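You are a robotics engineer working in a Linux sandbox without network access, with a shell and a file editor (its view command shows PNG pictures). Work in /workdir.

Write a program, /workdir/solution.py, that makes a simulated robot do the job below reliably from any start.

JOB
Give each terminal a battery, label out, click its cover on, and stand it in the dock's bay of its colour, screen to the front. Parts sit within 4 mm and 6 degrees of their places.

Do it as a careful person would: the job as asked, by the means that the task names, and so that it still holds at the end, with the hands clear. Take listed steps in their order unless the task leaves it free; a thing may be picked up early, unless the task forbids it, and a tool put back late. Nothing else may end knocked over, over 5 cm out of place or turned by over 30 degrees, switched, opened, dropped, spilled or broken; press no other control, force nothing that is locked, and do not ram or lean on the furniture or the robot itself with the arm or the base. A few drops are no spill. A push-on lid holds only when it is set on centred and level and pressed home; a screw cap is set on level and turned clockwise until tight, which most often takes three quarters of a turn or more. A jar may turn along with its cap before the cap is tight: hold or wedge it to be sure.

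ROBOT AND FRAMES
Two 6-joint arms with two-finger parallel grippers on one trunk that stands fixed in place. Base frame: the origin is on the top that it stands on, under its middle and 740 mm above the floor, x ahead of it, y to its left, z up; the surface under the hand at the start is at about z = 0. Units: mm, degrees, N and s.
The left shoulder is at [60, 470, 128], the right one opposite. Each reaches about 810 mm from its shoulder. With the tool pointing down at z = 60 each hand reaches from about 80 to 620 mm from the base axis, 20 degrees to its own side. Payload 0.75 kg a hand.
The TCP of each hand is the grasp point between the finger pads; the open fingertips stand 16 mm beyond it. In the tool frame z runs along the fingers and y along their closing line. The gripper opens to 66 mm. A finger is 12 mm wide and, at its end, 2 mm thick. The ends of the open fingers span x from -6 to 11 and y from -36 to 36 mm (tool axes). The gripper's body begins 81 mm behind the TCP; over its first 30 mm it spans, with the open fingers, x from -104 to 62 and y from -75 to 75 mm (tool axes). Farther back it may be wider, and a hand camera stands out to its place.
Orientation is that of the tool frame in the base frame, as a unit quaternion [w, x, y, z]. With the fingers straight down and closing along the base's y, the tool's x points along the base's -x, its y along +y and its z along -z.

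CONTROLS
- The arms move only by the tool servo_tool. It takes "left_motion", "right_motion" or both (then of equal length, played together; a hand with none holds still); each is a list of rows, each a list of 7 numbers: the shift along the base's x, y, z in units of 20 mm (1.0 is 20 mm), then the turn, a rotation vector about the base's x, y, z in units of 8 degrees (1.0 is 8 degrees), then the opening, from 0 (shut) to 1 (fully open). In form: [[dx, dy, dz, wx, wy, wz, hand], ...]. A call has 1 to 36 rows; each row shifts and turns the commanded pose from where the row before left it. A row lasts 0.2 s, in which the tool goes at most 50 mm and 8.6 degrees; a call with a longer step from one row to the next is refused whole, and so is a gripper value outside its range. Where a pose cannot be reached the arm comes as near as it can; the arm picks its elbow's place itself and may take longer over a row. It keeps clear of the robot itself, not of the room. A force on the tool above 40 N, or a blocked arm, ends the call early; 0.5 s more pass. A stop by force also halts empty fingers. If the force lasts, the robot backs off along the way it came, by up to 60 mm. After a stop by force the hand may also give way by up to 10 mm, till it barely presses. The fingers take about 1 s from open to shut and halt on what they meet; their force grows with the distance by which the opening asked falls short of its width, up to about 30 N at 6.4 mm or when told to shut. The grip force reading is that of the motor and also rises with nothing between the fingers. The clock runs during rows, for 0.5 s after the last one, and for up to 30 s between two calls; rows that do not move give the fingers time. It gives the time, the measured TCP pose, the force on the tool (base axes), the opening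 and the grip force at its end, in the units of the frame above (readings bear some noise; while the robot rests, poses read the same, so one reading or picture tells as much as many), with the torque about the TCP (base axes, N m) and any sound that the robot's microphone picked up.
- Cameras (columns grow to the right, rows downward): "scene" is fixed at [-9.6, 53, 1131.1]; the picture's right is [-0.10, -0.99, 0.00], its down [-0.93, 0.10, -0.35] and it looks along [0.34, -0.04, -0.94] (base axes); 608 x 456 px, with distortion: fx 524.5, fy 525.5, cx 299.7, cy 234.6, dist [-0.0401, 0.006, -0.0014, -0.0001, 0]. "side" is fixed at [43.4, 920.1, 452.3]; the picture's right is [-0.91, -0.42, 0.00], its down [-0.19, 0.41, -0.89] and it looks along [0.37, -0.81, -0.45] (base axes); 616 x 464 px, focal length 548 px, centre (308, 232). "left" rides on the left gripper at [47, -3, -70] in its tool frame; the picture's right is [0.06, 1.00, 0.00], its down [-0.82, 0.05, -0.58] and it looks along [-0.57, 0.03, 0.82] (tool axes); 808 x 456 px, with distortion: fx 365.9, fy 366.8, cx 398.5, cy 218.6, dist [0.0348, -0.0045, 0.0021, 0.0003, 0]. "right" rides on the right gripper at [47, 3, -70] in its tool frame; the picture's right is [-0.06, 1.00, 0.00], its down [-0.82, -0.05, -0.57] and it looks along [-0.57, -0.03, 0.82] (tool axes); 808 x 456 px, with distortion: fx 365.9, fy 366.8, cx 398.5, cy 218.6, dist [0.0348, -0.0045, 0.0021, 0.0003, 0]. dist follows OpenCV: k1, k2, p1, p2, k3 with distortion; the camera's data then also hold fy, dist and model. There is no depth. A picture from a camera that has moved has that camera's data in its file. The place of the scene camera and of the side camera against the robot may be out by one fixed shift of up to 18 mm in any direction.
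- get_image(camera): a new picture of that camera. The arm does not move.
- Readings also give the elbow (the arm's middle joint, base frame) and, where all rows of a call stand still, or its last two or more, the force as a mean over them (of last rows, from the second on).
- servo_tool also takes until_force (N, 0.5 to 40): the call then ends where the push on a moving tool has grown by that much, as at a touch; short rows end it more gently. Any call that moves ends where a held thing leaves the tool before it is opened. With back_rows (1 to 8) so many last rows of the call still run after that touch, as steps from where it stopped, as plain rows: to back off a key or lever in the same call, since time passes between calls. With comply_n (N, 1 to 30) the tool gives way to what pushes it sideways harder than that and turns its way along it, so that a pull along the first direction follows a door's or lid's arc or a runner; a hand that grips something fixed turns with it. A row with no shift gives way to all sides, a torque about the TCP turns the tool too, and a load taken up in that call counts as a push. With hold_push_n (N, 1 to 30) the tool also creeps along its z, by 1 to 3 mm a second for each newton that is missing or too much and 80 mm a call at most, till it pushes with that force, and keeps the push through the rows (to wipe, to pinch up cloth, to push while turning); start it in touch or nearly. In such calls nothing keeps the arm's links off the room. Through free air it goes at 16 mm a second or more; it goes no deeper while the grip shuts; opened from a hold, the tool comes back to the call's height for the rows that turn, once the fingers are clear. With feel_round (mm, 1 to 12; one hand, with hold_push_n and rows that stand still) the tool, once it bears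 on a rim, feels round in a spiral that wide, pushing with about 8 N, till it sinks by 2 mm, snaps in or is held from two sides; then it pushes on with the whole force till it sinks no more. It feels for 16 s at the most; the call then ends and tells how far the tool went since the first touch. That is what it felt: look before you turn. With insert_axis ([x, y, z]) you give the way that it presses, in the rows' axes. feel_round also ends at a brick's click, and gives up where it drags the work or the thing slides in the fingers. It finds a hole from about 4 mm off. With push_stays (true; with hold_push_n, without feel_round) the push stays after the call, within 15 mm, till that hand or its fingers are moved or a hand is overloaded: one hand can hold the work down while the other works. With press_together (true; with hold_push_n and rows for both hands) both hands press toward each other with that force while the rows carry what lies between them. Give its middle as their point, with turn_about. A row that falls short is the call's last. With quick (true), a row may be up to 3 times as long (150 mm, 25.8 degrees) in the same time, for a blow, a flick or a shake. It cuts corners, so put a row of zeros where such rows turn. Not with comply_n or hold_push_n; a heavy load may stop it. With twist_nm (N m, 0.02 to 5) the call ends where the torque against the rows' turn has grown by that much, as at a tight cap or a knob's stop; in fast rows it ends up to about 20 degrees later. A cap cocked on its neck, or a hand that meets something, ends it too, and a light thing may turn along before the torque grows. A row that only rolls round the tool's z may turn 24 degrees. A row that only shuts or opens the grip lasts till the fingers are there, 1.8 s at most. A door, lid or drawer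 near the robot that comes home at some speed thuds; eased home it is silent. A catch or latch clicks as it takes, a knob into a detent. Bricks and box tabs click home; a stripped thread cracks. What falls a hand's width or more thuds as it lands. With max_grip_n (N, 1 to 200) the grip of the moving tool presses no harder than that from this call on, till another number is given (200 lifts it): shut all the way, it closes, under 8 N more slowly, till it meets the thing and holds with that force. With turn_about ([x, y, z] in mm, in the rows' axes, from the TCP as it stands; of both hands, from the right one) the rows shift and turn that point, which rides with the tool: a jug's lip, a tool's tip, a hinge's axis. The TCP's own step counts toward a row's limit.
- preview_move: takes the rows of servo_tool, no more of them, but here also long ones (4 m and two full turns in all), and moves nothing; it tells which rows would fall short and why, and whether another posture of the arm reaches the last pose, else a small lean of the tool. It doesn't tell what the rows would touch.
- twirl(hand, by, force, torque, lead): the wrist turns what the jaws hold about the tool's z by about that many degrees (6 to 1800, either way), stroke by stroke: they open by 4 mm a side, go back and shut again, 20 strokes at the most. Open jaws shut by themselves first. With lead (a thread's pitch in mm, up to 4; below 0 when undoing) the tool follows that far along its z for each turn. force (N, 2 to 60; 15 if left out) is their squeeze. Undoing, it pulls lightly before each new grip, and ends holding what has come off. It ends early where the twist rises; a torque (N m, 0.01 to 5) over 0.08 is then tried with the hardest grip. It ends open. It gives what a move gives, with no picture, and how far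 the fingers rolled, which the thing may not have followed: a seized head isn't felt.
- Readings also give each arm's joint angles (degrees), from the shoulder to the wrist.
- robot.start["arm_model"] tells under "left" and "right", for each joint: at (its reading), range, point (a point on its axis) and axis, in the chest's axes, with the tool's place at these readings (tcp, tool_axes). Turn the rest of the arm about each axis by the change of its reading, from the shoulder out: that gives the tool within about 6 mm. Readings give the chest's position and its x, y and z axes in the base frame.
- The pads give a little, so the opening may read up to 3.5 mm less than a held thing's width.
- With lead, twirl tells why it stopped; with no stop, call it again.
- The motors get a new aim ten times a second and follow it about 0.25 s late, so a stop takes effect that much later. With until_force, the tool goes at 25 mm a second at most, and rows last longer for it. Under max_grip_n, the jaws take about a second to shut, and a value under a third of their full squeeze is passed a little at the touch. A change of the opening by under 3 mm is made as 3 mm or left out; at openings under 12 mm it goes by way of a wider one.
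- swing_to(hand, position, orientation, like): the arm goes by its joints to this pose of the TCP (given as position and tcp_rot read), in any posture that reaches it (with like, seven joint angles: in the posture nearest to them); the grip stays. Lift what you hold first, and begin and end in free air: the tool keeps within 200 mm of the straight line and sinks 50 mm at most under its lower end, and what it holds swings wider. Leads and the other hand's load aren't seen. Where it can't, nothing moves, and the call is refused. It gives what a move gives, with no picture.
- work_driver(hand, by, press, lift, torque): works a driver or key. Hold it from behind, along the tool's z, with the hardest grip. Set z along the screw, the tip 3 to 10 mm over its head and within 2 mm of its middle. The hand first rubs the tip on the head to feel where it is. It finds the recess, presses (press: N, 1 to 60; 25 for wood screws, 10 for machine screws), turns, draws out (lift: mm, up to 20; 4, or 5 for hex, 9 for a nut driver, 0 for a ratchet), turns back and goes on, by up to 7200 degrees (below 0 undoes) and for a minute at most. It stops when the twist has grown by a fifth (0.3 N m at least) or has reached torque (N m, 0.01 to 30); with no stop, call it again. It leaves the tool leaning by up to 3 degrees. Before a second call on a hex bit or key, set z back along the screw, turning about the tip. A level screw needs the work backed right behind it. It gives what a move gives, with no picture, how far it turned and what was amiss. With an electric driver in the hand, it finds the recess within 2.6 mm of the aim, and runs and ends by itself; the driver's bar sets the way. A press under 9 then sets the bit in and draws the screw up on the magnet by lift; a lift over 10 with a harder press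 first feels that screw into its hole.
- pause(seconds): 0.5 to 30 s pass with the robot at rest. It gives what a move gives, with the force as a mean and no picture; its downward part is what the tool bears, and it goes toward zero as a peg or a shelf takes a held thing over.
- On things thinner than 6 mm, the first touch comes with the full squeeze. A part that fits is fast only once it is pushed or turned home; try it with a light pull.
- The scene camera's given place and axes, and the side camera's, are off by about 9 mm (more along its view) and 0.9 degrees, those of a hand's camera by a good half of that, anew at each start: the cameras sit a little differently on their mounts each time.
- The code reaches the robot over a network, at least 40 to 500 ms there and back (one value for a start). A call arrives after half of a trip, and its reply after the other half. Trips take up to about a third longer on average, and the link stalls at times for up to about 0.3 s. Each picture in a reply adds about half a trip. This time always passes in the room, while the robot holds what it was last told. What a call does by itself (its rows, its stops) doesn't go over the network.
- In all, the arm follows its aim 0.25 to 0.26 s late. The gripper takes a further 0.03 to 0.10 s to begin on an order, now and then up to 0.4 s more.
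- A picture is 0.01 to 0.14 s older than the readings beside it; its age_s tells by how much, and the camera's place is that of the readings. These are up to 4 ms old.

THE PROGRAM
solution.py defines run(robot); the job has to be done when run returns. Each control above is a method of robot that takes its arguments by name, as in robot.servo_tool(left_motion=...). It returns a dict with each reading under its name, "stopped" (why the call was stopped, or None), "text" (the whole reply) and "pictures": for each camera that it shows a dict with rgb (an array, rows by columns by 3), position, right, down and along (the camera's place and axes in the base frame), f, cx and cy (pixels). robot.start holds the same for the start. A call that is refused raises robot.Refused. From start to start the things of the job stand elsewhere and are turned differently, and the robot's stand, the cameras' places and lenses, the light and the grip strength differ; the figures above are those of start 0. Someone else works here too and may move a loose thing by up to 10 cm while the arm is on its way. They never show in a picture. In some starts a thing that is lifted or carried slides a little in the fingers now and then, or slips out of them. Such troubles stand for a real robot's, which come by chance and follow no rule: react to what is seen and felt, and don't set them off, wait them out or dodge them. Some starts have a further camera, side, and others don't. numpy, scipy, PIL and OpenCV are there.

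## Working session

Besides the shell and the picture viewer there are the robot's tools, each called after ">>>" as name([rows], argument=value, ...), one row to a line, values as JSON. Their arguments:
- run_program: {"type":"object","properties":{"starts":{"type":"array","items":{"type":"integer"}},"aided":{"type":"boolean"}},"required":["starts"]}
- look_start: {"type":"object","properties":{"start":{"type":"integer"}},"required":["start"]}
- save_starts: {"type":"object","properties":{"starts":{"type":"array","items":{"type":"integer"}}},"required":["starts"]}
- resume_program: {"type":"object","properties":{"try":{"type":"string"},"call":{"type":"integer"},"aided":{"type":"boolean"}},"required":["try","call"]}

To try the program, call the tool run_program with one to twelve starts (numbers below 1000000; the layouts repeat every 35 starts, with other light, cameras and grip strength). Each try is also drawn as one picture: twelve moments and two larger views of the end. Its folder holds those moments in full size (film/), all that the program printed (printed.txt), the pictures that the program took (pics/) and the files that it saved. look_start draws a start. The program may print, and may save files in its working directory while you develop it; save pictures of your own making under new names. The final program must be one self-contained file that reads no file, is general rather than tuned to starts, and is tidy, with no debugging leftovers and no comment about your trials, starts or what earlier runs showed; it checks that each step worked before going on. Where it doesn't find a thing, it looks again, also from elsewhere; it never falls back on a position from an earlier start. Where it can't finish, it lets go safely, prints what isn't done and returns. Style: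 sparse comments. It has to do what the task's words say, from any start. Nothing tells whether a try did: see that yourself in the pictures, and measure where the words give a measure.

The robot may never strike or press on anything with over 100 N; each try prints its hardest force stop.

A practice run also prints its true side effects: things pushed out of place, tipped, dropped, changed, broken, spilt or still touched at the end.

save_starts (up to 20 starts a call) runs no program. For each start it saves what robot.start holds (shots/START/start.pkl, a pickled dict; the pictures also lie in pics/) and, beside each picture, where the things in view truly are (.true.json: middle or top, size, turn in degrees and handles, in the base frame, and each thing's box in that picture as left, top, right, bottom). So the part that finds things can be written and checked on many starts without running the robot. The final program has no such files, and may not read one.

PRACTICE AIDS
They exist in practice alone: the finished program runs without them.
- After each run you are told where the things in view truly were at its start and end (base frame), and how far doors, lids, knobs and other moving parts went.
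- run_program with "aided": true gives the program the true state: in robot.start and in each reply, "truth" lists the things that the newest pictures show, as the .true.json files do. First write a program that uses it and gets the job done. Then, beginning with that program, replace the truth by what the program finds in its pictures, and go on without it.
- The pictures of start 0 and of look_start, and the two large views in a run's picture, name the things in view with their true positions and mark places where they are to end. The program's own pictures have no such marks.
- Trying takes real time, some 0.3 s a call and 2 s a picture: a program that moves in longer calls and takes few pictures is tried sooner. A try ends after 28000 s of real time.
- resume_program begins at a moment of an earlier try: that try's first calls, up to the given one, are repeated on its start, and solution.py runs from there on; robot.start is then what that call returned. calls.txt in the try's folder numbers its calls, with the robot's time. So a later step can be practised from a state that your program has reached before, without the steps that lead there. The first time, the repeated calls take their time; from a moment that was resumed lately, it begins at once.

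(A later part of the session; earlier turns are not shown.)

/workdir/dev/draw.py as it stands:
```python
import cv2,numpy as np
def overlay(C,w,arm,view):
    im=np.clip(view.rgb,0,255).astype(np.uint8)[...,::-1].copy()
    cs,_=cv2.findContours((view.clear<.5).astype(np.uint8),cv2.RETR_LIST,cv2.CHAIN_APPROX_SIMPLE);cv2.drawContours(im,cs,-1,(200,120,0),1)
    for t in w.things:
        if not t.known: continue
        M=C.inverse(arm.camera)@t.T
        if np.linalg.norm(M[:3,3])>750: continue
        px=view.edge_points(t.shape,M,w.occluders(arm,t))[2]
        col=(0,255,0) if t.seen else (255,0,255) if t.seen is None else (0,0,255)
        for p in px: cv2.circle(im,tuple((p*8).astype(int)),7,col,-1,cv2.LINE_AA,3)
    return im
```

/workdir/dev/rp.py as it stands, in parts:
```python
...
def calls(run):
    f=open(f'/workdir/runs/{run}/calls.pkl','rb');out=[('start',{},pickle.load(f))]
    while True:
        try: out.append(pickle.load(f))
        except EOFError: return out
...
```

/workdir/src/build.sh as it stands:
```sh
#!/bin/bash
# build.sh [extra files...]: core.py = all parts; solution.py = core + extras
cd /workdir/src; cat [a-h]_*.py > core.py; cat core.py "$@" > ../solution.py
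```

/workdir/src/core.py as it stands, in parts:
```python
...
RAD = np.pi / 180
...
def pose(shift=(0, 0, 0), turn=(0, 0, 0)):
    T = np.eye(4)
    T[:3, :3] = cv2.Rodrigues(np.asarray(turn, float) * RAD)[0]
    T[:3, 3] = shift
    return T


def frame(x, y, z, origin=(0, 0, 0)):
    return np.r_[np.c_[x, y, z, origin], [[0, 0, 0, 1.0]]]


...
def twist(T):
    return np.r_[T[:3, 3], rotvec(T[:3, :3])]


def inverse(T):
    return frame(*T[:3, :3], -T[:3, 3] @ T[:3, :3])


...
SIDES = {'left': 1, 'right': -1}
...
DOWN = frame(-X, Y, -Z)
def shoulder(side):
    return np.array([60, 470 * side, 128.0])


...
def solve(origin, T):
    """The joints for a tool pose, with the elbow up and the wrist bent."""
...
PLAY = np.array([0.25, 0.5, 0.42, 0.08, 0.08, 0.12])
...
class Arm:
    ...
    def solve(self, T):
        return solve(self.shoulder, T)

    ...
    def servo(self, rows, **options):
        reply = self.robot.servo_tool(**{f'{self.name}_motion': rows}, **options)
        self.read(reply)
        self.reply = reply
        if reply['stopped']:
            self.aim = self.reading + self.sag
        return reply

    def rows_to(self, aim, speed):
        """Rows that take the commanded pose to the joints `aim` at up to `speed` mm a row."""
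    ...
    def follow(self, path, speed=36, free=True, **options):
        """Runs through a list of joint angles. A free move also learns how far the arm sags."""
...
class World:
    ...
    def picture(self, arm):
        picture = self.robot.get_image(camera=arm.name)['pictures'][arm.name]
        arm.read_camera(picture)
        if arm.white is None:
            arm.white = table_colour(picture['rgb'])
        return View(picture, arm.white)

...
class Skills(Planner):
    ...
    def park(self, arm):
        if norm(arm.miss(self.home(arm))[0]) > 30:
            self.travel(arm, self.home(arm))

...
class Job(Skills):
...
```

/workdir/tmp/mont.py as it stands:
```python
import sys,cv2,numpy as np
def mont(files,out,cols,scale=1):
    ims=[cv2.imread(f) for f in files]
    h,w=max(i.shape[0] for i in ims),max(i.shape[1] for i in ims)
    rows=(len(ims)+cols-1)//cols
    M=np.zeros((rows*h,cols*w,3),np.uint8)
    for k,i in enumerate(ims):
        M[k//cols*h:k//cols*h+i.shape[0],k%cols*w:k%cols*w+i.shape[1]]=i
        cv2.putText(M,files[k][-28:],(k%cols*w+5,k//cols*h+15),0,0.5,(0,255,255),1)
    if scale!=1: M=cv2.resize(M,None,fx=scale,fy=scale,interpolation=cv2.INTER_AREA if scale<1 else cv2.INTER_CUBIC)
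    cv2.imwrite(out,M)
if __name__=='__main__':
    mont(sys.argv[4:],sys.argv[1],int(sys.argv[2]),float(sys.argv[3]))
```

>>> run_program(starts=[0,1,7], aided=true)

```text
start 0: the program ran to its end; ended at 99 s after 75 calls; force stops 0; side effects: terminal battery is still touched; picture: runs/011_start0/film.png
truly, at the start (base frame, mm): red terminal middle [371.0, 238.0, 11.0], turned 103.0 degrees; battery pack middle [509.0, -364.0, 9.0], turned -123.0 degrees; yellow terminal middle [257.0, 470.0, 11.0], turned -127.0 degrees; battery pack middle [411.0, -68.0, 9.0], turned -12.0 degrees; green terminal middle [309.0, 86.0, 11.0], turned 90.0 degrees; battery pack middle [235.0, -196.0, 9.0], turned 98.0 degrees; blue terminal middle [368.0, 333.0, 11.0], turned 88.0 degrees; battery pack middle [237.0, -296.0, 9.0], turned -116.0 degrees; battery cover middle [308.0, -65.0, 6.0], turned -15.0 degrees; battery cover middle [384.0, -209.0, 6.0], turned -73.0 degrees; battery cover middle [390.0, -364.0, 6.0], turned 37.0 degrees; battery cover middle [359.0, -505.0, 6.0], turned 178.0 degrees; terminal leaflet middle [614.0, 317.0, 133.0], turned -84.0 degrees
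truly, at the end (base frame, mm): red terminal middle [371.0, 238.0, 11.0], turned 103.0 degrees; battery pack middle [509.0, -364.0, 9.0], turned -123.0 degrees; yellow terminal middle [257.0, 470.0, 11.0], turned -127.0 degrees; battery pack middle [212.0, -15.0, 74.0], turned 120.0 degrees; green terminal middle [221.0, -9.0, 11.0], turned 120.0 degrees; battery pack middle [235.0, -196.0, 9.0], turned 98.0 degrees; blue terminal middle [368.0, 333.0, 11.0], turned 88.0 degrees; battery pack middle [237.0, -296.0, 9.0], turned -116.0 degrees; battery cover middle [308.0, -65.0, 6.0], turned -15.0 degrees; battery cover middle [384.0, -209.0, 6.0], turned -73.0 degrees; battery cover middle [390.0, -364.0, 6.0], turned 37.0 degrees; battery cover middle [359.0, -505.0, 6.0], turned 178.0 degrees; terminal leaflet middle [614.0, 317.0, 133.0], turned -84.0 degrees
+++++++++++++
:
  File "solution.py", line 1318, in run
    (main if 'main' in globals() else _run)(Tap(robot))
    ~~~~~~~~~~~~~~~~~~~~~~~~~~~~~~~~~~~~~~~^^^^^^^^^^^^
  File "solution.py", line 1329, in main
    j.finish(t)
    ~~~~~~~~^^^
  File "solution.py", line 1243, in finish
    self.fit_part(terminal)
    ~~~~~~~~~~~~~^^^^^^^^^^
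  File "solution.py", line 1229, in fit_part
    return fit(grasp.arm, terminal)
  File "solution.py", line 1105, in seat_battery
    self.confirm(arm, terminal, battery)
    ~~~~~~~~~~~~^^^^^^^^^^^^^^^^^^^^^^^^
  File "solution.py", line 1031, in confirm
    raise Setback(f'the {thing.name} is not where it was')
<run_path>.Setback: the green terminal is not where it was

calls 75 wall 153 cpu 11

start 1: the program ran to its end; ended at 74 s after 43 calls; force stops 0; side effects: terminal battery is still touched; picture: runs/011_start1/film.png
truly, at the start (base frame, mm): red terminal middle [338.0, 243.0, 11.0], turned 93.0 degrees; battery pack middle [356.0, 86.0, 9.0], turned 83.0 degrees; yellow terminal middle [349.0, 487.0, 11.0], turned -79.0 degrees; battery pack middle [247.0, -460.0, 9.0], turned -42.0 degrees; green terminal middle [238.0, 51.0, 11.0], turned 90.0 degrees; battery pack middle [230.0, -363.0, 9.0], turned 78.0 degrees; blue terminal middle [369.0, 333.0, 11.0], turned 86.0 degrees; battery pack middle [124.0, -106.0, 9.0], turned 80.0 degrees; battery cover middle [334.0, -74.0, 6.0], turned 180.0 degrees; battery cover middle [321.0, -162.0, 6.0], turned -116.0 degrees; battery cover middle [351.0, -292.0, 6.0], turned -122.0 degrees; battery cover middle [497.0, -478.0, 6.0], turned 31.0 degrees; terminal leaflet middle [639.0, 316.0, 133.0], turned -90.0 degrees
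truly, at the end (base frame, mm): red terminal middle [338.0, 243.0, 11.0], turned 93.0 degrees; battery pack middle [224.0, 48.0, 70.0], turned 90.0 degrees; yellow terminal middle [349.0, 487.0, 11.0], turned -79.0 degrees; battery pack middle [247.0, -460.0, 9.0], turned -42.0 degrees; green terminal middle [238.0, 51.0, 11.0], turned 90.0 degrees; battery pack middle [230.0, -363.0, 9.0], turned 78.0 degrees; blue terminal middle [369.0, 333.0, 11.0], turned 86.0 degrees; battery pack middle [124.0, -106.0, 9.0], turned 80.0 degrees; battery cover middle [334.0, -74.0, 6.0], turned 180.0 degrees; battery cover middle [321.0, -162.0, 6.0], turned -116.0 degrees; battery cover middle [351.0, -292.0, 6.0], turned -122.0 degrees; battery cover middle [497.0, -478.0, 6.0], turned 31.0 degrees
+++++++++++++
:
  File "solution.py", line 1318, in run
    (main if 'main' in globals() else _run)(Tap(robot))
    ~~~~~~~~~~~~~~~~~~~~~~~~~~~~~~~~~~~~~~~^^^^^^^^^^^^
  File "solution.py", line 1329, in main
    j.finish(t)
    ~~~~~~~~^^^
  File "solution.py", line 1243, in finish
    self.fit_part(terminal)
    ~~~~~~~~~~~~~^^^^^^^^^^
  File "solution.py", line 1229, in fit_part
    return fit(grasp.arm, terminal)
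  File "solution.py", line 1105, in seat_battery
    self.confirm(arm, terminal, battery)
    ~~~~~~~~~~~~^^^^^^^^^^^^^^^^^^^^^^^^
  File "solution.py", line 1031, in confirm
    raise Setback(f'the {thing.name} is not where it was')
<run_path>.Setback: the green terminal is not where it was

calls 43 wall 111 cpu 9

start 7: the program ran to its end; ended at 151 s after 123 calls; force stops 0; side effects: terminal cover is still touched; picture: runs/011_start7/film.png
truly, at the start (base frame, mm): red terminal middle [358.0, 285.0, 11.0], turned 95.0 degrees; battery pack middle [492.0, -340.0, 9.0], turned 161.0 degrees; yellow terminal middle [346.0, 534.0, 11.0], turned 145.0 degrees; battery pack middle [155.0, -218.0, 9.0], turned 28.0 degrees; green terminal middle [247.0, 151.0, 11.0], turned 115.0 degrees; battery pack middle [359.0, 36.0, 9.0], turned -44.0 degrees; blue terminal middle [398.0, 383.0, 11.0], turned 102.0 degrees; battery pack middle [295.0, -375.0, 9.0], turned 170.0 degrees; battery cover middle [321.0, -55.0, 6.0], turned 100.0 degrees; battery cover middle [497.0, -238.0, 6.0], turned -97.0 degrees; battery cover middle [389.0, -243.0, 6.0], turned 90.0 degrees; battery cover middle [373.0, -377.0, 6.0], turned -96.0 degrees; terminal leaflet middle [629.0, 408.0, 133.0], turned -90.0 degrees
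truly, at the end (base frame, mm): red terminal middle [358.0, 285.0, 11.0], turned 95.0 degrees; battery pack middle [492.0, -340.0, 9.0], turned 161.0 degrees; yellow terminal middle [346.0, 534.0, 11.0], turned 145.0 degrees; battery pack middle [155.0, -218.0, 9.0], turned 28.0 degrees; green terminal middle [224.0, -12.0, 11.0], turned 119.0 degrees; battery pack middle [213.0, -17.0, 18.0], turned 120.0 degrees; blue terminal middle [398.0, 383.0, 11.0], turned 102.0 degrees; battery pack middle [295.0, -375.0, 9.0], turned 170.0 degrees; battery cover middle [209.0, -17.0, 72.0], turned 120.0 degrees; battery cover middle [497.0, -238.0, 6.0], turned -97.0 degrees; battery cover middle [389.0, -243.0, 6.0], turned 90.0 degrees; battery cover middle [373.0, -377.0, 6.0], turned -96.0 degrees; terminal leaflet middle [629.0, 408.0, 133.0], turned -90.0 degrees
+++++++++++++
last):
  File "solution.py", line 1318, in run
    (main if 'main' in globals() else _run)(Tap(robot))
    ~~~~~~~~~~~~~~~~~~~~~~~~~~~~~~~~~~~~~~~^^^^^^^^^^^^
  File "solution.py", line 1329, in main
    j.finish(t)
    ~~~~~~~~^^^
  File "solution.py", line 1243, in finish
    self.fit_part(terminal)
    ~~~~~~~~~~~~~^^^^^^^^^^
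  File "solution.py", line 1229, in fit_part
    return fit(grasp.arm, terminal)
  File "solution.py", line 1135, in click_cover
    self.confirm(arm, terminal, cover)
    ~~~~~~~~~~~~^^^^^^^^^^^^^^^^^^^^^^
  File "solution.py", line 1031, in confirm
    raise Setback(f'the {thing.name} is not where it was')
<run_path>.Setback: the green terminal is not where it was

calls 123 wall 239 cpu 11
```

```bash
cd /workdir; tail -n +11 runs/011_start7/log.txt | cut -c1-150; tail -n 22 runs/011_start1/log.txt | cut -c1-150;  python3 tmp/mont.py tmp/m.png 2 0.9 runs/011_start0/0075.jpg runs/011_start1/0043.jpg runs/011_start7/0123.jpg $(ls runs/011_start7/*.jpg | tail -9 | head -3)
```

```text
24 pick green terminal left [251.2 155.5   0.1   0.1   0.  116. ] [ -0.  -11.   20.  127.3 127.3   0. ]
27 look l ++.++........ 0.1s
28   settle [ 7.2 -5.6  4. ] 1.022093427663864
29   settle [ 1.  -2.8  3.6] 0.7081213052110261
30   settle [-0.2  0.8  1.1] 0.10649836411223032
31 look l .+.+......... 0.1s
31   align [-0.6 -0.3  1.3] 0.13088454282013234
32   settle [ 0.8 -1.4 -0.9] 0.157592834839138
33   settle [ 0.9 -1.1  1.9] 0.30248393749051006
34   settle [-0.7 -0.4  0.5] 0.3636956130241281
35 look l .+.+......... 0.1s
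35   align [-1.  -1.4  0.4] 0.3816865436164908
36   settle [0.6 0.4 0.1] 0.28291393677302124
37 look l .+.+......... 0.1s
37   align [ 0.4 -0.4 -0.2] 0.21273159934591546
38 clasp green terminal 55.5
40 look l ++.+......... 0.1s
40 held [-0.3 -0.   0.2 -0.2  0.1 -0.2]
40 put green terminal [230. -10.   0.   0.   0. 120.]
42 look l ...+.+....... 0.1s
43   settle [ 0.9 -1.1  2.1] 0.4886596835003604
44 look l ...+.+....... 0.1s
44   align [ 0.2 -2.   2.1] 0.603057594053374
48 look l +..+.+...+... 0.1s
48 pick battery right [364.   40.3  -0.    0.    0.  -43.8] [  -0.    -6.3   26.1 -121.  -121.   -12.7]
51 look r +..+.+...+... 0.1s
52   settle [ 2.6 -1.4  3.1] 0.48408396189348724
53   settle [-0.  -1.3 -0.4] 0.36466340071669173
54 look r ...x.+...+... 0.1s
54   align [ 0.6 -1.9 -0.5] 0.38286195066179746
55   settle [-1.  -1.1  1.6] 0.12013217422388708
56   settle [-0.   1.9  4. ] 0.36268495763375524
57   settle [-0.6  1.8  1.6] 0.323951123868265
58   settle [-2.1 -1.  -2.9] 0.7647183677229877
59 look r ...x.+...+... 0.1s
59   align [-0.9 -1.8 -3.3] 0.856257694795334
60   settle [ 1.3 -1.2 -2.8] 0.39466033656330396
61   settle [ 2.4  0.5 -1.2] 0.3837689320916073
62   settle [ 0.1 -0.2 -0. ] 0.13127133844322972
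63 look r ...x.+...+... 0.1s
63   align [ 0.5 -1.2  0.1] 0.17973291352118262
64   settle [-0.9  1.5 -1.2] 0.20546650031628028
65   settle [-0.6  2.2  3.7] 0.47372866118977197
66   settle [-0.1  0.2  2. ] 0.19679251876615092
67   settle [-0.1 -0.5 -0.8] 0.19417099605918284
68 look r ...+.+...+... 0.1s
68   align [ 0.6 -1.3 -0.8] 0.19027239556029465
69   settle [ 1.3 -0.1  2.1] 0.2841947274835762
70   settle [ 1.2 -0.2  1.5] 0.2795512347694417
71   settle [1.3 0.8 1.5] 0.38740960977436
72   settle [-0.8 -0.7  0.7] 0.47976064900784365
73 look r ...+.+...+... 0.1s
73   align [-0.4 -1.2  0.5] 0.6526581800342897
74 clasp battery 35.0
76 look r +..+.+...+... 0.1s
76 held [-1.5 -0.   0.3 -0.1 -0.5  0.3]
78 look r ...+.+....... 0.1s
79   settle [0.8 2.8 1.5] 0.6453970768770471
80   settle [-0.1  0.3  2.1] 0.5303545097039958
81   settle [0.5 0.2 1.4] 0.3646817005580589
82 look r ...+.+....... 0.1s
82   align [ 0.9 -0.5  1.1] 0.3967543183660658
83   settle [0.7 1.1 1.4] 0.38501874823113885
84   settle [ 0.7 -0.6  1.6] 0.20725630420381047
85   settle [0.2 0.2 1.4] 0.36741994984563076
86   settle [-0.8  1.5  1.2] 0.5066112362107351
87 look r ...+.+....... 0.1s
87   align [-0.3  1.   1.1] 0.43915245587230317
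88   settle [-0.7  1.2  1.1] 0.3897005088526189
89   settle [-0.  -0.4  2.1] 0.3117954072569259
90   settle [0.6 0.2 0.1] 0.16917067828962273
91   settle [ 0.6 -0.1 -0.2] 0.09518263611281909
92 look r ...+.+....... 0.1s
92   align [ 1.  -0.8 -0.4] 0.1808145996238112
93   settle [0.6 0.6 0.6] 0.10246667323076195
94   settle [ 0.1 -0.3 -1.2] 0.16107983441542664
95   settle [0.1 1.3 1.3] 0.2674671239251501
96   settle [-0.   1.   1.3] 0.23550758608467434
97 look r ...+.+....... 0.1s
97   align [0.4 0.5 1.3] 0.17467086519950017
98   settle [-0.3  0.1  0.2] 0.2464584850071119
99 look r ...+.+....... 0.1s
99   align [ 0.2 -0.7 -0.2] 0.25672739242366593
100   settle [ 0.2 -0.6 -3.1] 0.14233147492976378
101   settle [-0.2 -1.2 -0.6] 0.4190447026611557
102   settle [ 0.1 -0.7 -0.9] 0.28156396015514573
103   settle [0.1 1.  0.5] 0.4454121426849786
104 look r ...+.+....... 0.1s
104   align [0.3 0.4 0.4] 0.34418976908203697
105 in [-0.2 -0.5 -0.8] 0.10217959507348601
106 look r ...+.+....... 0.1s
106 in [ 0.3 -1.1 -0.8] 0.16054228231195702
107 in [-0.1 -0.6 -0.5] 0.13651811489841648
108 look r ...+.+....... 0.1s
108 in [-0.  -1.1 -0.3] 0.13326092396890046
111 look r ...+.+....... 0.1s
111 seated [ 0.8 -0.5 -0.2  0.1  0.2 -0.2]
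111 pick cover right [327.  -51.6   0.    0.1  -0.  100. ] [ -0.   -3.   19.  127.3 127.3   0. ]
113 look r +..+....+... 0.1s
114   settle [-2.6 -1.5 -3.9] 0.8381245853988393
115   settle [0.1 1.3 0.2] 0.7181808708582633
116 look r +..+....+... 0.1s
116   align [0.7 0.6 0.2] 0.5478911152416859
117   settle [-0.1  1.  -1.1] 0.20582909040937342
118 look r ...+....+... 0.1s
118   align [ 0.5  0.3 -1.3] 0.23668370229284236
119 clasp cover 45.1
121 look r +..+....+... 0.1s
121 held [-1.   0.   0.6  0.1  0.3  0. ]
123 look r +.......+... 0.1s
123 SETBACK the green terminal is not where it was
18 look l ++.+.+...+.+_ 0.2s
20 look r ...+.+++.+.+_ 0.3s
22 look l +++++......._ 0.2s
24 look r +.....+++.++_ 0.2s
26 look l +++.+......._ 0.2s
28 look r +.......+.+.+ 0.2s
28 pick battery left [362.1  86.7   0.   -0.    0.   83.1] [ -0.   -3.   26.  127.3 127.3   0. ]
31 look l ++...+...+... 0.1s
32   settle [ 4.4 -1.8  3.5] 0.5808667022434881
33   settle [ 1.4 -2.8  5.3] 0.7212671138424414
34   settle [-0.1 -0.4  1.5] 0.26626516603066386
35 look l +....+....... 0.1s
35   align [0.7 0.1 1.8] 0.2817789673088144
36   settle [ 0.8 -1.3  1.5] 0.3328523175299676
37   settle [0.2 0.2 0.6] 0.19242761107829642
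38 look l +....+....... 0.1s
38   align [0.9 0.5 0.8] 0.3305514372812413
39 clasp battery 35.0
41 look l ++...+....... 0.1s
41 held [-0.8  0.  -0.7 -0.1  0.8 -0.3]
43 look l ++...+....... 0.1s
43 SETBACK the green terminal is not where it was
```

View /workdir/tmp/m.png

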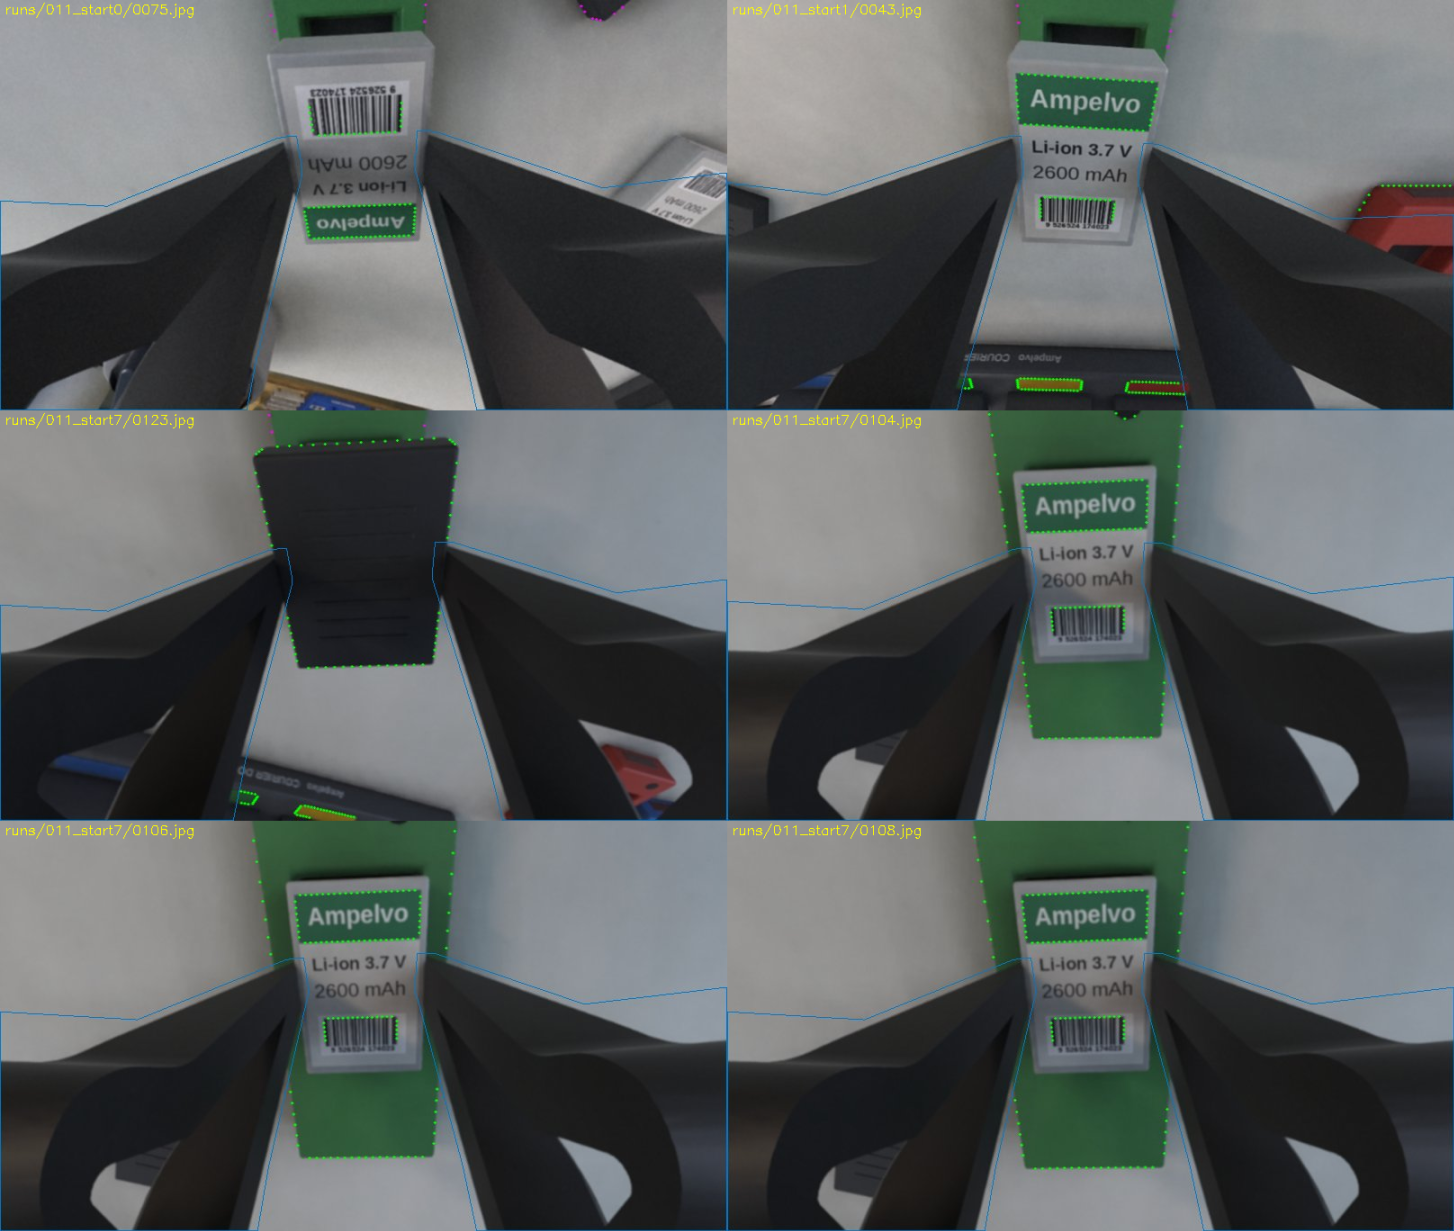

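```bash
cd /workdir; cat > dev/fr.py <<'E'
from rp import *
from core import *
from scipy.spatial.transform import Rotation as Ro
def tcp(r,a):
    w,x,y,z=r[a+'_tcp_rot'];return pose(r[a+'_position'],Ro.from_quat([x,y,z,w]).as_rotvec()/RAD)
def series(run,a):
    L=calls(run);side=SIDES[a];cmd=tcp(L[0][2],a);out=[];T=cmd
    mount=pose((47.2,-2.9*side,-69.5),(90-3.45*side)*Z)@pose(turn=-35.11*X)
    for n,(name,k,r) in enumerate(L):
        if name=='servo_tool' and a+'_motion' in k:
            path=[]
            for row in k[a+'_motion']:
                c=pose(turn=8*np.array(row[3:6]))@cmd;c[:3,3]=cmd[:3,3]+20*np.array(row[:3]);cmd=c;path.append(solve(shoulder(side),cmd))
            T=tcp(r,a);out.append(dict(n=n,path=np.array(path),aim=path[-1],q=solve(shoulder(side),T),j=np.array(r[a+'_joint angles']),T=T,cmd=cmd,f=r[a+'_contact_force'],stopped=r['stopped']))
        if name=='get_image' and k['camera']==a and out:
            p=r['pictures'][a];u,_,v=np.linalg.svd(np.c_[p['right'],p['down'],p['along']]);Tc=frame(*(u@v).T,p['position'])@inverse(mount)
            out[-1]['cam']=Tc;out[-1]['qc']=solve(shoulder(side),Tc)
    return out
if __name__=='__main__':
    np.set_printoptions(precision=2)
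    S=series('011_start7','right');prev=None
    for s in S:
        if prev and 50<s['n']<108: print(s['n'],'daim',s['aim']-prev['aim'],'lag',s['aim']-s['q'],'cam',(s['cam']-s['T'])[:3,3] if 'cam' in s else '')
        prev=s
    for run in ['011_start7','011_start0','011_start1']:
      for a in SIDES:
        d=np.array([twist(inverse(s['T'])@s['cam']) for s in series(run,a) if 'cam' in s]);e=np.array([(s['cam']-s['T'])[:3,3] for s in series(run,a) if 'cam' in s]);print(run,a,d.mean(0),d.std(0),e.mean(0),e.std(0))
E
./py dev/fr.py
```

```text
52 daim [-1.01  1.12  6.77  1.79 -9.   -0.77] lag [-0.63 -1.08  2.62  1.11 -3.43 -0.78] cam 
53 daim [-0.36 -1.   -0.84  0.23  0.24 -0.02] lag [-0.75 -2.2   2.68  1.29 -3.97 -0.64] cam [-0.55  0.43  0.49]
55 daim [-0.14 -0.47  0.95  0.2  -0.61  0.12] lag [-0.71 -2.57  3.11  1.28 -3.84 -0.57] cam 
56 daim [ 0.04 -0.37  0.37 -0.01  0.16  0.11] lag [-0.55 -2.65  2.52  1.06 -3.45 -0.31] cam 
57 daim [ 0.46 -0.08 -0.84 -0.22  0.36  0.22] lag [-0.11 -2.67  2.05  1.02 -3.5  -0.28] cam 
58 daim [ 0.15 -0.02 -0.22 -0.04 -0.05  0.03] lag [ 0.02 -2.44  2.08  1.03 -3.08 -0.49] cam [-1.14  0.71  0.11]
60 daim [ 0.12  1.01  0.03  0.    0.4  -0.23] lag [-0.17 -1.31  1.87  1.11 -2.88 -0.8 ] cam 
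61 daim [-0.5   0.36 -0.18  0.16  0.19 -0.28] lag [-0.64 -1.14  1.84  1.1  -3.4  -0.88] cam 
62 daim [-0.16  0.17 -0.03 -0.16 -0.51 -0.08] lag [-0.65 -1.26  2.1   0.96 -3.65 -0.82] cam [-0.28  1.09 -0.19]
64 daim [-0.01  0.87  1.98 -0.1  -2.26  0.36] lag [-0.46 -0.72  2.1   0.84 -3.29 -0.4 ] cam 
65 daim [ 0.5   0.42 -0.84 -0.13  0.35  0.24] lag [ 0.02 -0.92  1.55  0.83 -3.26 -0.38] cam 
66 daim [ 0.16 -1.   -0.29 -0.01  0.04  0.03] lag [-0.03 -1.82  1.34  1.06 -2.97 -0.6 ] cam 
67 daim [-0.05 -0.1  -0.21  0.23  0.29 -0.24] lag [-0.12 -1.89  1.63  1.28 -3.2  -0.84] cam [-0.69  0.81  0.01]
69 daim [-0.44 -0.1   0.9   0.21 -0.28 -0.21] lag [-0.54 -2.02  2.03  1.07 -3.1  -0.92] cam 
70 daim [-0.05 -0.13 -0.84 -0.21  0.16 -0.08] lag [-0.61 -2.21  1.44  0.96 -3.2  -1.04] cam 
71 daim [-0.08 -0.18  0.84 -0.11 -0.16 -0.12] lag [-0.71 -2.28  2.07  1.06 -3.41 -1.25] cam 
72 daim [-0.1  -0.07 -0.84  0.16 -0.2  -0.21] lag [-0.68 -2.4   1.41  1.15 -3.14 -0.81] cam [-0.24  0.41  0.17]
74 daim [0. 0. 0. 0. 0. 0.] lag [-0.66 -2.32  1.68  1.29 -3.31 -0.81] cam 
75 daim [-0.02 -1.93 -3.73 -0.    5.39 -0.57] lag [-0.67 -2.62  1.45  1.28 -3.26 -1.13] cam [-0.48  0.66 -0.  ]
77 daim [  7.47  -7.19  10.77  10.94  19.96 201.29] lag [ 0.28  0.97 -0.9  -0.14  0.62 -0.21] cam [-0.42  0.53  0.17]
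79 daim [ 0.49  3.9  -0.02 -1.56 -0.78  0.36] lag [ 0.51  1.2  -1.7  -0.61  0.61  0.2 ] cam 
80 daim [ 0.23  0.23 -0.81 -0.48  0.16  0.41] lag [ 0.49  0.95 -1.71 -0.51  0.66  0.67] cam 
81 daim [-0.02 -1.   -0.    0.16  0.04  0.47] lag [ 0.4  -0.02 -1.63 -0.37  0.54  0.37] cam [-0.55  0.94  0.31]
83 daim [-0.42  1.18  1.52  0.03 -1.32 -0.46] lag [-0.06  1.09 -1.34 -0.26  0.77 -0.01] cam 
84 daim [-0.07  0.1  -0.84  0.11  0.27 -0.38] lag [-0.12  0.91 -1.72 -0.36  0.95 -0.22] cam 
85 daim [-0.06 -1.   -0.01 -0.16  0.18 -0.21] lag [-0.06 -0.14 -1.64 -0.6   0.83 -0.31] cam 
86 daim [ 0.5  -0.22  0.84 -0.18 -0.16 -0.09] lag [ 0.47 -0.34 -0.8  -0.42  0.44 -0.08] cam [-0.45  0.35  0.12]
88 daim [ 0.09 -0.25  0.16  0.14 -0.41  0.23] lag [ 0.54 -0.49 -0.76 -0.27  0.21  0.15] cam 
89 daim [ 0.07 -0.16  0.04  0.15 -0.23  0.22] lag [ 0.51 -0.57 -1.03 -0.25  0.72  0.42] cam 
90 daim [-0.03 -0.07 -0.84  0.02  0.51  0.27] lag [ 0.43 -0.53 -1.69 -0.2   0.71  0.48] cam 
91 daim [-0.47  0.03 -0.09  0.06 -0.01  0.06] lag [-0.05 -0.54 -1.65 -0.15  0.61  0.41] cam [-0.47  0.81  0.15]
93 daim [-0.07 -0.01  0.85  0.03 -0.12 -0.06] lag [-0.1  -0.47 -1.09 -0.12  0.71  0.39] cam 
94 daim [-0.05  0.97 -0.84  0.03  0.11 -0.02] lag [-0.08  0.53 -1.62 -0.23  0.64  0.32] cam 
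95 daim [ 0.02  0.1   0.84 -0.16 -0.16 -0.15] lag [-0.01  0.6  -1.25 -0.33  0.73  0.15] cam 
96 daim [ 0.48  0.07 -0.84 -0.05  0.17 -0.09] lag [ 0.46  0.73 -2.18 -0.37  1.1   0.03] cam [-0.29  0.61  0.01]
98 daim [ 0.06  0.13 -0.5  -0.05  0.37 -0.12] lag [ 0.51  0.82 -2.36 -0.42  1.33 -0.09] cam [-0.49  0.79  0.39]
100 daim [ 0.06  0.08 -0.18 -0.05  0.23 -0.11] lag [ 0.48  0.88 -1.87 -0.45  0.76 -0.05] cam 
101 daim [-0.03  0.06  0.84 -0.03 -0.57  0.04] lag [ 0.49  0.95 -1.49 -0.53  1.04  0.11] cam 
102 daim [ 0.    0.07  0.03 -0.08  0.28  0.2 ] lag [ 0.48  1.04 -1.46 -0.62  1.14  0.3 ] cam 
103 daim [-0.    0.09  0.03 -0.09  0.1   0.14] lag [ 0.43  0.93 -1.38 -0.39  0.81  0.2 ] cam [-0.14  0.52  0.12]
105 daim [-0.48  0.46  0.64  0.24 -1.34 -0.37] lag [ 0.    0.91 -0.99 -0.36  0.45  0.02] cam [-0.61  0.75  0.04]
107 daim [ 0.02  0.34  0.38  0.03 -0.74 -0.06] lag [-0.04  0.91 -1.04 -0.27  0.55 -0.03] cam [-0.17  0.6  -0.03]
011_start7 left [-0.35  0.58 -0.03 -0.05 -0.04 -0.01] [0.52 0.42 0.17 0.08 0.13 0.04] [0.45 0.78 0.05] [0.24 0.18 0.13]
011_start7 right [ 0.01  0.27 -0.14 -0.   -0.03 -0.06] [0.35 0.73 0.17 0.06 0.12 0.05] [-0.46  0.67  0.1 ] [0.21 0.18 0.17]
011_start0 left [-0.66 -0.13 -0.06  0.05  0.01 -0.1 ] [0.32 0.58 0.31 0.04 0.04 0.04] [ 0.81 -0.46 -0.06] [0.16 0.19 0.22]
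011_start0 right [-0.55 -0.11 -0.02  0.01  0.03 -0.14] [0.56 0.51 0.19 0.07 0.05 0.03] [ 0.55  0.72 -0.1 ] [0.25 0.08 0.16]
011_start1 left [ 0.39 -0.57  0.18 -0.01  0.07  0.08] [0.55 0.34 0.3  0.04 0.09 0.06] [-0.75 -0.54 -0.15] [0.2  0.14 0.29]
011_start1 right [ 0.09 -0.45  0.11 -0.05  0.02  0.04] [0.41 0.47 0.28 0.04 0.07 0.06] [ 0.38 -0.69 -0.08] [0.11 0.16 0.17]
```

```bash
cd /workdir; cat > src/x_fric.py <<'E'


def main(robot):
    j = Job(robot)
    for a in j.arms: j.park(a)
    a = j.right
    rng = np.random.default_rng(0)
    T = pose((230, -10, 90), 30 * Z) @ DOWN
    a.follow([a.solve(T)])
    base = a.aim.copy()
    out = []
    def go(tag, aims, hold=1, speed=15):
        rows = []
        for q in aims:
            rows += a.rows_to(q, speed) + [[0] * 6 + [1]] * hold
        a.servo(rows)
        j.picture(a)
        out.append((tag, a.aim.copy(), a.reading.copy()))
    for i in range(20):
        go('walk', [base + rng.uniform(-2.2, 2.2, 6) * PLAY])
    for i in range(10):
        q = base + rng.uniform(-1, 1, 6) * PLAY
        go('side', [q + 3 * PLAY * [1, -1, -1, 1, 1, 1], q], 2)
    for i in range(10):
        q = base + rng.uniform(-1, 1, 6) * PLAY
        go('dither', [q + PLAY * k * (-1)**n for n, k in enumerate(np.arange(2, 0.5, -0.12))] + [q], 1)
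    pickle.dump(out, open('fric.pkl', 'wb'))
E
src/build.sh dbg.py x_fric.py
```

```text
(no output)
```

>>> run_program(starts=[0,1])

```text
start 0: the program ran to its end; ended at 64 s after 66 calls; force stops 0; side effects: none; picture: runs/012_start0/film.png
truly, at the start (base frame, mm): red terminal middle [371.0, 238.0, 11.0], turned 103.0 degrees; battery pack middle [509.0, -364.0, 9.0], turned -123.0 degrees; yellow terminal middle [257.0, 470.0, 11.0], turned -127.0 degrees; battery pack middle [411.0, -68.0, 9.0], turned -12.0 degrees; green terminal middle [309.0, 86.0, 11.0], turned 90.0 degrees; battery pack middle [235.0, -196.0, 9.0], turned 98.0 degrees; blue terminal middle [368.0, 333.0, 11.0], turned 88.0 degrees; battery pack middle [237.0, -296.0, 9.0], turned -116.0 degrees; battery cover middle [308.0, -65.0, 6.0], turned -15.0 degrees; battery cover middle [384.0, -209.0, 6.0], turned -73.0 degrees; battery cover middle [390.0, -364.0, 6.0], turned 37.0 degrees; battery cover middle [359.0, -505.0, 6.0], turned 178.0 degrees; terminal leaflet middle [614.0, 317.0, 133.0], turned -84.0 degrees
truly, at the end (base frame, mm): red terminal middle [371.0, 238.0, 11.0], turned 103.0 degrees; battery pack middle [509.0, -364.0, 9.0], turned -123.0 degrees; yellow terminal middle [257.0, 470.0, 11.0], turned -127.0 degrees; battery pack middle [411.0, -68.0, 9.0], turned -12.0 degrees; green terminal middle [309.0, 86.0, 11.0], turned 90.0 degrees; battery pack middle [235.0, -196.0, 9.0], turned 98.0 degrees; blue terminal middle [368.0, 333.0, 11.0], turned 88.0 degrees; battery pack middle [237.0, -296.0, 9.0], turned -116.0 degrees; battery cover middle [308.0, -65.0, 6.0], turned -15.0 degrees; battery cover middle [384.0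, -209.0, 6.0], turned -73.0 degrees; battery cover middle [390.0, -364.0, 6.0], turned 37.0 degrees; battery cover middle [359.0, -505.0, 6.0], turned 178.0 degrees; terminal leaflet middle [614.0, 317.0, 133.0], turned -84.0 degrees
 [q + PLAY * k * (-1)**n for n, k in enumerate(np.arange(2, 0.5, -0.12))] + [q], 1)
    ~~^^^^^^^^^^^^^^^^^^^^^^^^^^^^^^^^^^^^^^^^^^^^^^^^^^^^^^^^^^^^^^^^^^^^^^^^^^^^^^^^^^^^^^^^^^^^^
  File "solution.py", line 1337, in go
    a.servo(rows)
    ~~~~~~~^^^^^^
  File "solution.py", line 651, in servo
    reply = self.robot.servo_tool(**{f'{self.name}_motion': rows}, **options)
  File "solution.py", line 1274, in call
    r = getattr(s.robot, name)(**k)
    return self._answer()
           ~~~~~~~~~~~~^^
Refused: the rows must be a list of 1 to 36 entries

calls 65 wall 95 cpu 2

start 1: the program ran to its end; ended at 78 s after 66 calls; force stops 0; side effects: none; picture: runs/012_start1/film.png
truly, at the start (base frame, mm): red terminal middle [338.0, 243.0, 11.0], turned 93.0 degrees; battery pack middle [356.0, 86.0, 9.0], turned 83.0 degrees; yellow terminal middle [349.0, 487.0, 11.0], turned -79.0 degrees; battery pack middle [247.0, -460.0, 9.0], turned -42.0 degrees; green terminal middle [238.0, 51.0, 11.0], turned 90.0 degrees; battery pack middle [230.0, -363.0, 9.0], turned 78.0 degrees; blue terminal middle [369.0, 333.0, 11.0], turned 86.0 degrees; battery pack middle [124.0, -106.0, 9.0], turned 80.0 degrees; battery cover middle [334.0, -74.0, 6.0], turned 180.0 degrees; battery cover middle [321.0, -162.0, 6.0], turned -116.0 degrees; battery cover middle [351.0, -292.0, 6.0], turned -122.0 degrees; battery cover middle [497.0, -478.0, 6.0], turned 31.0 degrees; terminal leaflet middle [639.0, 316.0,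 133.0], turned -90.0 degrees
truly, at the end (base frame, mm): red terminal middle [338.0, 243.0, 11.0], turned 93.0 degrees; battery pack middle [356.0, 86.0, 9.0], turned 83.0 degrees; yellow terminal middle [349.0, 487.0, 11.0], turned -79.0 degrees; battery pack middle [247.0, -460.0, 9.0], turned -42.0 degrees; green terminal middle [238.0, 51.0, 11.0], turned 90.0 degrees; battery pack middle [230.0, -363.0, 9.0], turned 78.0 degrees; blue terminal middle [369.0, 333.0, 11.0], turned 86.0 degrees; battery pack middle [124.0, -106.0, 9.0], turned 80.0 degrees; battery cover middle [334.0, -74.0, 6.0], turned 180.0 degrees; battery cover middle [321.0, -162.0, 6.0], turned -116.0 degrees; battery cover middle [351.0, -292.0, 6.0], turned -122.0 degrees; battery cover middle [497.0, -478.0, 6.0], turned 31.0 degrees; terminal leaflet middle [639.0, 316.0, 133.0], turned -90.0 degrees
 [q + PLAY * k * (-1)**n for n, k in enumerate(np.arange(2, 0.5, -0.12))] + [q], 1)
    ~~^^^^^^^^^^^^^^^^^^^^^^^^^^^^^^^^^^^^^^^^^^^^^^^^^^^^^^^^^^^^^^^^^^^^^^^^^^^^^^^^^^^^^^^^^^^^^
  File "solution.py", line 1337, in go
    a.servo(rows)
    ~~~~~~~^^^^^^
  File "solution.py", line 651, in servo
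    reply = self.robot.servo_tool(**{f'{self.name}_motion': rows}, **options)
  File "solution.py", line 1274, in call
    r = getattr(s.robot, name)(**k)
    return self._answer()
           ~~~~~~~~~~~~^^
Refused: the rows must be a list of 1 to 36 entries

calls 65 wall 110 cpu 2
```

```bash
cd /workdir; cat > tmp/t3.py <<'E'
import pickle,numpy as np
np.set_printoptions(precision=2,suppress=True,linewidth=200)
import matplotlib;matplotlib.use('Agg');import matplotlib.pyplot as P
E
python3 -c "import matplotlib" ; cat > tmp/t3.py <<'E'
import pickle,numpy as np
from scipy.optimize import least_squares
np.set_printoptions(precision=2,suppress=True,linewidth=200)
for s in (0,1):
    o=pickle.load(open(f'runs/012_start{s}/fric.pkl','rb'))
    tag=np.array([x[0] for x in o]);A=np.array([x[1] for x in o]);Q=np.array([x[2] for x in o])
    for t in ('side','dither'): m=tag==t;print(t,(A-Q)[m].mean(0),(A-Q)[m].std(0))
    for j in range(6):
        def f(p): return np.clip(Q[:19,j],A[1:20,j]-p[0]-p[1],A[1:20,j]-p[0]+p[1])-Q[1:20,j]
        r=least_squares(f,[(A-Q)[:20,j].mean(),.1]);print(j,r.x,'rms %.3f'%r.fun.std())
    if s==0:
        for j in (1,2): print(np.c_[(A-Q.mean(0))[:20,j],(Q-Q.mean(0))[:20,j],(A-Q)[:20,j]].T)
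E
python3 tmp/t3.py
```

```text
Traceback (most recent call last):
  File "<string>", line 1, in <module>
    import matplotlib
ModuleNotFoundError: No module named 'matplotlib'
Traceback (most recent call last):
  File "/workdir/tmp/t3.py", line 5, in <module>
    o=pickle.load(open(f'runs/012_start{s}/fric.pkl','rb'))
                  ~~~~^^^^^^^^^^^^^^^^^^^^^^^^^^^^^^^^^^^^
FileNotFoundError: [Errno 2] No such file or directory: 'runs/012_start0/fric.pkl'
```

```bash
cd /workdir; cat > tmp/t3.py <<'E'
from fr import *
from scipy.optimize import least_squares
np.set_printoptions(precision=2,suppress=True,linewidth=200)
for s in (0,1):
    S=[x for x in series(f'012_start{s}','right') if 'cam' in x]
    A=np.array([x['aim'] for x in S]);Q=np.array([x['qc'] for x in S]);print(len(S))
    print('side',(A-Q)[20:].mean(0),(A-Q)[20:].std(0))
    for j in range(6):
        def f(p): return np.clip(Q[:19,j],A[1:20,j]-p[0]-p[1],A[1:20,j]-p[0]+p[1])-Q[1:20,j]
        r=least_squares(f,[(A-Q)[:20,j].mean(),.1]);print(j,r.x,'rms %.3f'%r.fun.std())
    if s==0:
        for j in (0,1,2): print(np.c_[(A-Q.mean(0))[:20,j],(Q-Q.mean(0))[:20,j],(A-Q)[:20,j]].T)
    print((np.array([x['j'] for x in S])[:,[0,1,3,4,5,6]]-Q*[1,1,-1,1,1,1]).std(0),S[0]['j'],Q[0])
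E
./py tmp/t3.py
```

```text
31
side [ 0.03  1.13 -0.97 -0.58  0.48  0.43] [0.07 0.22 0.21 0.07 0.22 0.09]
0 [0.15 0.26] rms 0.034
1 [0.36 0.85] rms 0.076
2 [-1.11  0.36] rms 0.170
3 [-0.56  0.03] rms 0.082
4 [0.41 0.06] rms 0.154
5 [0.5  0.13] rms 0.068
[[ 0.24  0.21  0.48 -0.13  0.22  0.3   0.07  0.19 -0.37 -0.09 -0.02 -0.24  0.02  0.58 -0.    0.56 -0.3   0.42 -0.42  0.37]
 [-0.15 -0.17  0.02  0.    0.01 -0.01 -0.02 -0.01 -0.21 -0.24 -0.22 -0.26 -0.24  0.23  0.12  0.19 -0.26 -0.03 -0.33 -0.05]
 [ 0.39  0.38  0.46 -0.13  0.2   0.31  0.1   0.21 -0.15  0.14  0.21  0.02  0.27  0.36 -0.12  0.37 -0.03  0.45 -0.08  0.43]]
[[ 0.14  1.15 -0.38  0.47  0.39  0.4   1.5   0.29  1.37 -0.13 -0.02  1.62  1.64  0.56  1.16  1.67  1.68  1.57  1.15  0.67]
 [-0.63  0.09  0.1   0.09  0.1   0.06  0.07  0.08  0.11  0.03  0.02  0.39  0.56  0.54  0.52  0.62  0.64  0.66  0.67  0.62]
 [ 0.77  1.06 -0.48  0.38  0.29  0.33  1.43  0.2   1.26 -0.15 -0.04  1.22  1.09  0.02  0.64  1.05  1.04  0.92  0.48  0.05]]
[[-1.88 -0.95 -0.61 -1.91 -0.11 -1.71 -0.23 -1.23 -0.5  -1.13 -1.79 -1.28 -1.03 -0.56 -0.64 -1.93 -0.31 -1.47 -0.82 -0.24]
 [-0.41 -0.45 -0.12 -0.67  0.66 -0.42  0.74  0.66  0.71  0.39 -0.3  -0.37 -0.35  0.3   0.37 -0.43  0.42 -0.08 -0.09  0.75]
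 [-1.47 -0.5  -0.49 -1.23 -0.77 -1.29 -0.97 -1.9  -1.21 -1.51 -1.49 -0.91 -0.68 -0.86 -1.01 -1.5  -0.73 -1.38 -0.73 -0.99]]
[0.03 0.04 0.87 0.03 0.05 0.03] [70.1 28.4  0.  75.6 -0.9 74.8 39.5] [70.14 28.55 75.38 -0.93 74.87 39.41]
31
side [ 0.01  0.66 -0.97 -0.39  0.67  0.2 ] [0.07 0.21 0.1  0.03 0.09 0.08]
0 [0.23 0.3 ] rms 0.066
1 [0.08 0.71] rms 0.052
2 [-1.28  0.35] rms 0.136
3 [-0.22  0.15] rms 0.096
4 [0.59 0.04] rms 0.147
5 [0.32 0.17] rms 0.077
[0.03 0.05 0.71 0.04 0.04 0.02] [69.9 28.9  0.  75.3 -0.8 75.2 39.8] [69.81 28.74 75.58 -0.81 75.08 39.85]
```

```bash
cd /workdir; cat > src/x_fric.py <<'E'


def main(robot):
    j = Job(robot)
    for a in j.arms: j.park(a)
    a = j.right
    rng = np.random.default_rng(0)
    T = pose((230, -10, 90), 30 * Z) @ DOWN
    a.follow([a.solve(T)])
    base = a.aim.copy()
    P = np.array([.28, .8, .5, .1, .1, .15])
    def go(aims):
        rows = []
        for q, n in aims:
            for k in np.linspace(a.aim, q, n + 1)[1:]:
                rows += a.rows_to(k, 45)
        a.servo(rows + [[0] * 6 + [1]])
        j.picture(a)
    for i in range(25):
        go([(base + rng.uniform(-2, 2, 6) * P, 8)])
    for i in range(15):
        q = base + rng.uniform(-1, 1, 6) * P
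        go([(q + 4 * P * [1, -1, -1, 1, 1, 1], 3), (q, 10)])
    for i in range(15):
        q = base + rng.uniform(-1, 1, 6) * P
        go([(q + P * k * (-1)**n, 2) for n, k in enumerate(np.arange(1.8, 0.3, -0.12))] + [(q, 1)])
    for i in range(15):
        q = base + rng.uniform(-1, 1, 6) * P
        go([(q + P * k * (-1)**n, 1) for n, k in enumerate(np.arange(2, 0.3, -0.1))] + [(q, 1)])
E
src/build.sh dbg.py x_fric.py; cat > tmp/t3.py <<'E'
from fr import *
from scipy.optimize import least_squares
np.set_printoptions(precision=2,suppress=True,linewidth=200)
for s in (0,):
    S=[x for x in series(f'013_start{s}','right') if 'cam' in x]
    A=np.array([x['aim'] for x in S]);Q=np.array([x['qc'] for x in S]);E=np.array([(x['cmd']-x['cam'])[:3,3] for x in S]);print(len(S))
    for n,i in (('side',25),('dith2',40),('dith1',55)): print(n,(A-Q)[i:i+15].mean(0),(A-Q)[i:i+15].std(0),E[i:i+15].std(0))
    for j in range(6):
        def f(p): return np.clip(Q[:24,j],A[1:25,j]-p[0]-p[1],A[1:25,j]-p[0]+p[1])-Q[1:25,j]
        r=least_squares(f,[(A-Q)[:25,j].mean(),.1]);print(j,r.x,'rms %.3f'%r.fun.std())
    for j in (1,2,4): print(np.c_[np.diff(A[:25,j]),np.diff(Q[:25,j]),(A-Q)[1:25,j]].T)
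E
```

```text
(no output)
```

>>> run_program(starts=[0])

```text
start 0: the program ran to its end; ended at 292 s after 143 calls; force stops 0; side effects: none; picture: runs/013_start0/film.png
truly, at the start (base frame, mm): red terminal middle [371.0, 238.0, 11.0], turned 103.0 degrees; battery pack middle [509.0, -364.0, 9.0], turned -123.0 degrees; yellow terminal middle [257.0, 470.0, 11.0], turned -127.0 degrees; battery pack middle [411.0, -68.0, 9.0], turned -12.0 degrees; green terminal middle [309.0, 86.0, 11.0], turned 90.0 degrees; battery pack middle [235.0, -196.0, 9.0], turned 98.0 degrees; blue terminal middle [368.0, 333.0, 11.0], turned 88.0 degrees; battery pack middle [237.0, -296.0, 9.0], turned -116.0 degrees; battery cover middle [308.0, -65.0, 6.0], turned -15.0 degrees; battery cover middle [384.0, -209.0, 6.0], turned -73.0 degrees; battery cover middle [390.0, -364.0, 6.0], turned 37.0 degrees; battery cover middle [359.0, -505.0, 6.0], turned 178.0 degrees; terminal leaflet middle [614.0, 317.0, 133.0], turned -84.0 degrees
truly, at the end (base frame, mm): red terminal middle [371.0, 238.0, 11.0], turned 103.0 degrees; battery pack middle [509.0, -364.0, 9.0], turned -123.0 degrees; yellow terminal middle [257.0, 470.0, 11.0], turned -127.0 degrees; battery pack middle [411.0, -68.0, 9.0], turned -12.0 degrees; green terminal middle [309.0, 86.0, 11.0], turned 90.0 degrees; battery pack middle [235.0, -196.0, 9.0], turned 98.0 degrees; blue terminal middle [368.0, 333.0, 11.0], turned 88.0 degrees; battery pack middle [237.0, -296.0, 9.0], turned -116.0 degrees; battery cover middle [308.0, -65.0, 6.0], turned -15.0 degrees; battery cover middle [384.0, -209.0, 6.0], turned -73.0 degrees; battery cover middle [390.0, -364.0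, 6.0], turned 37.0 degrees; battery cover middle [359.0, -505.0, 6.0], turned 178.0 degrees; terminal leaflet middle [614.0, 317.0, 133.0], turned -84.0 degrees
calls 143 wall 400 cpu 7
```

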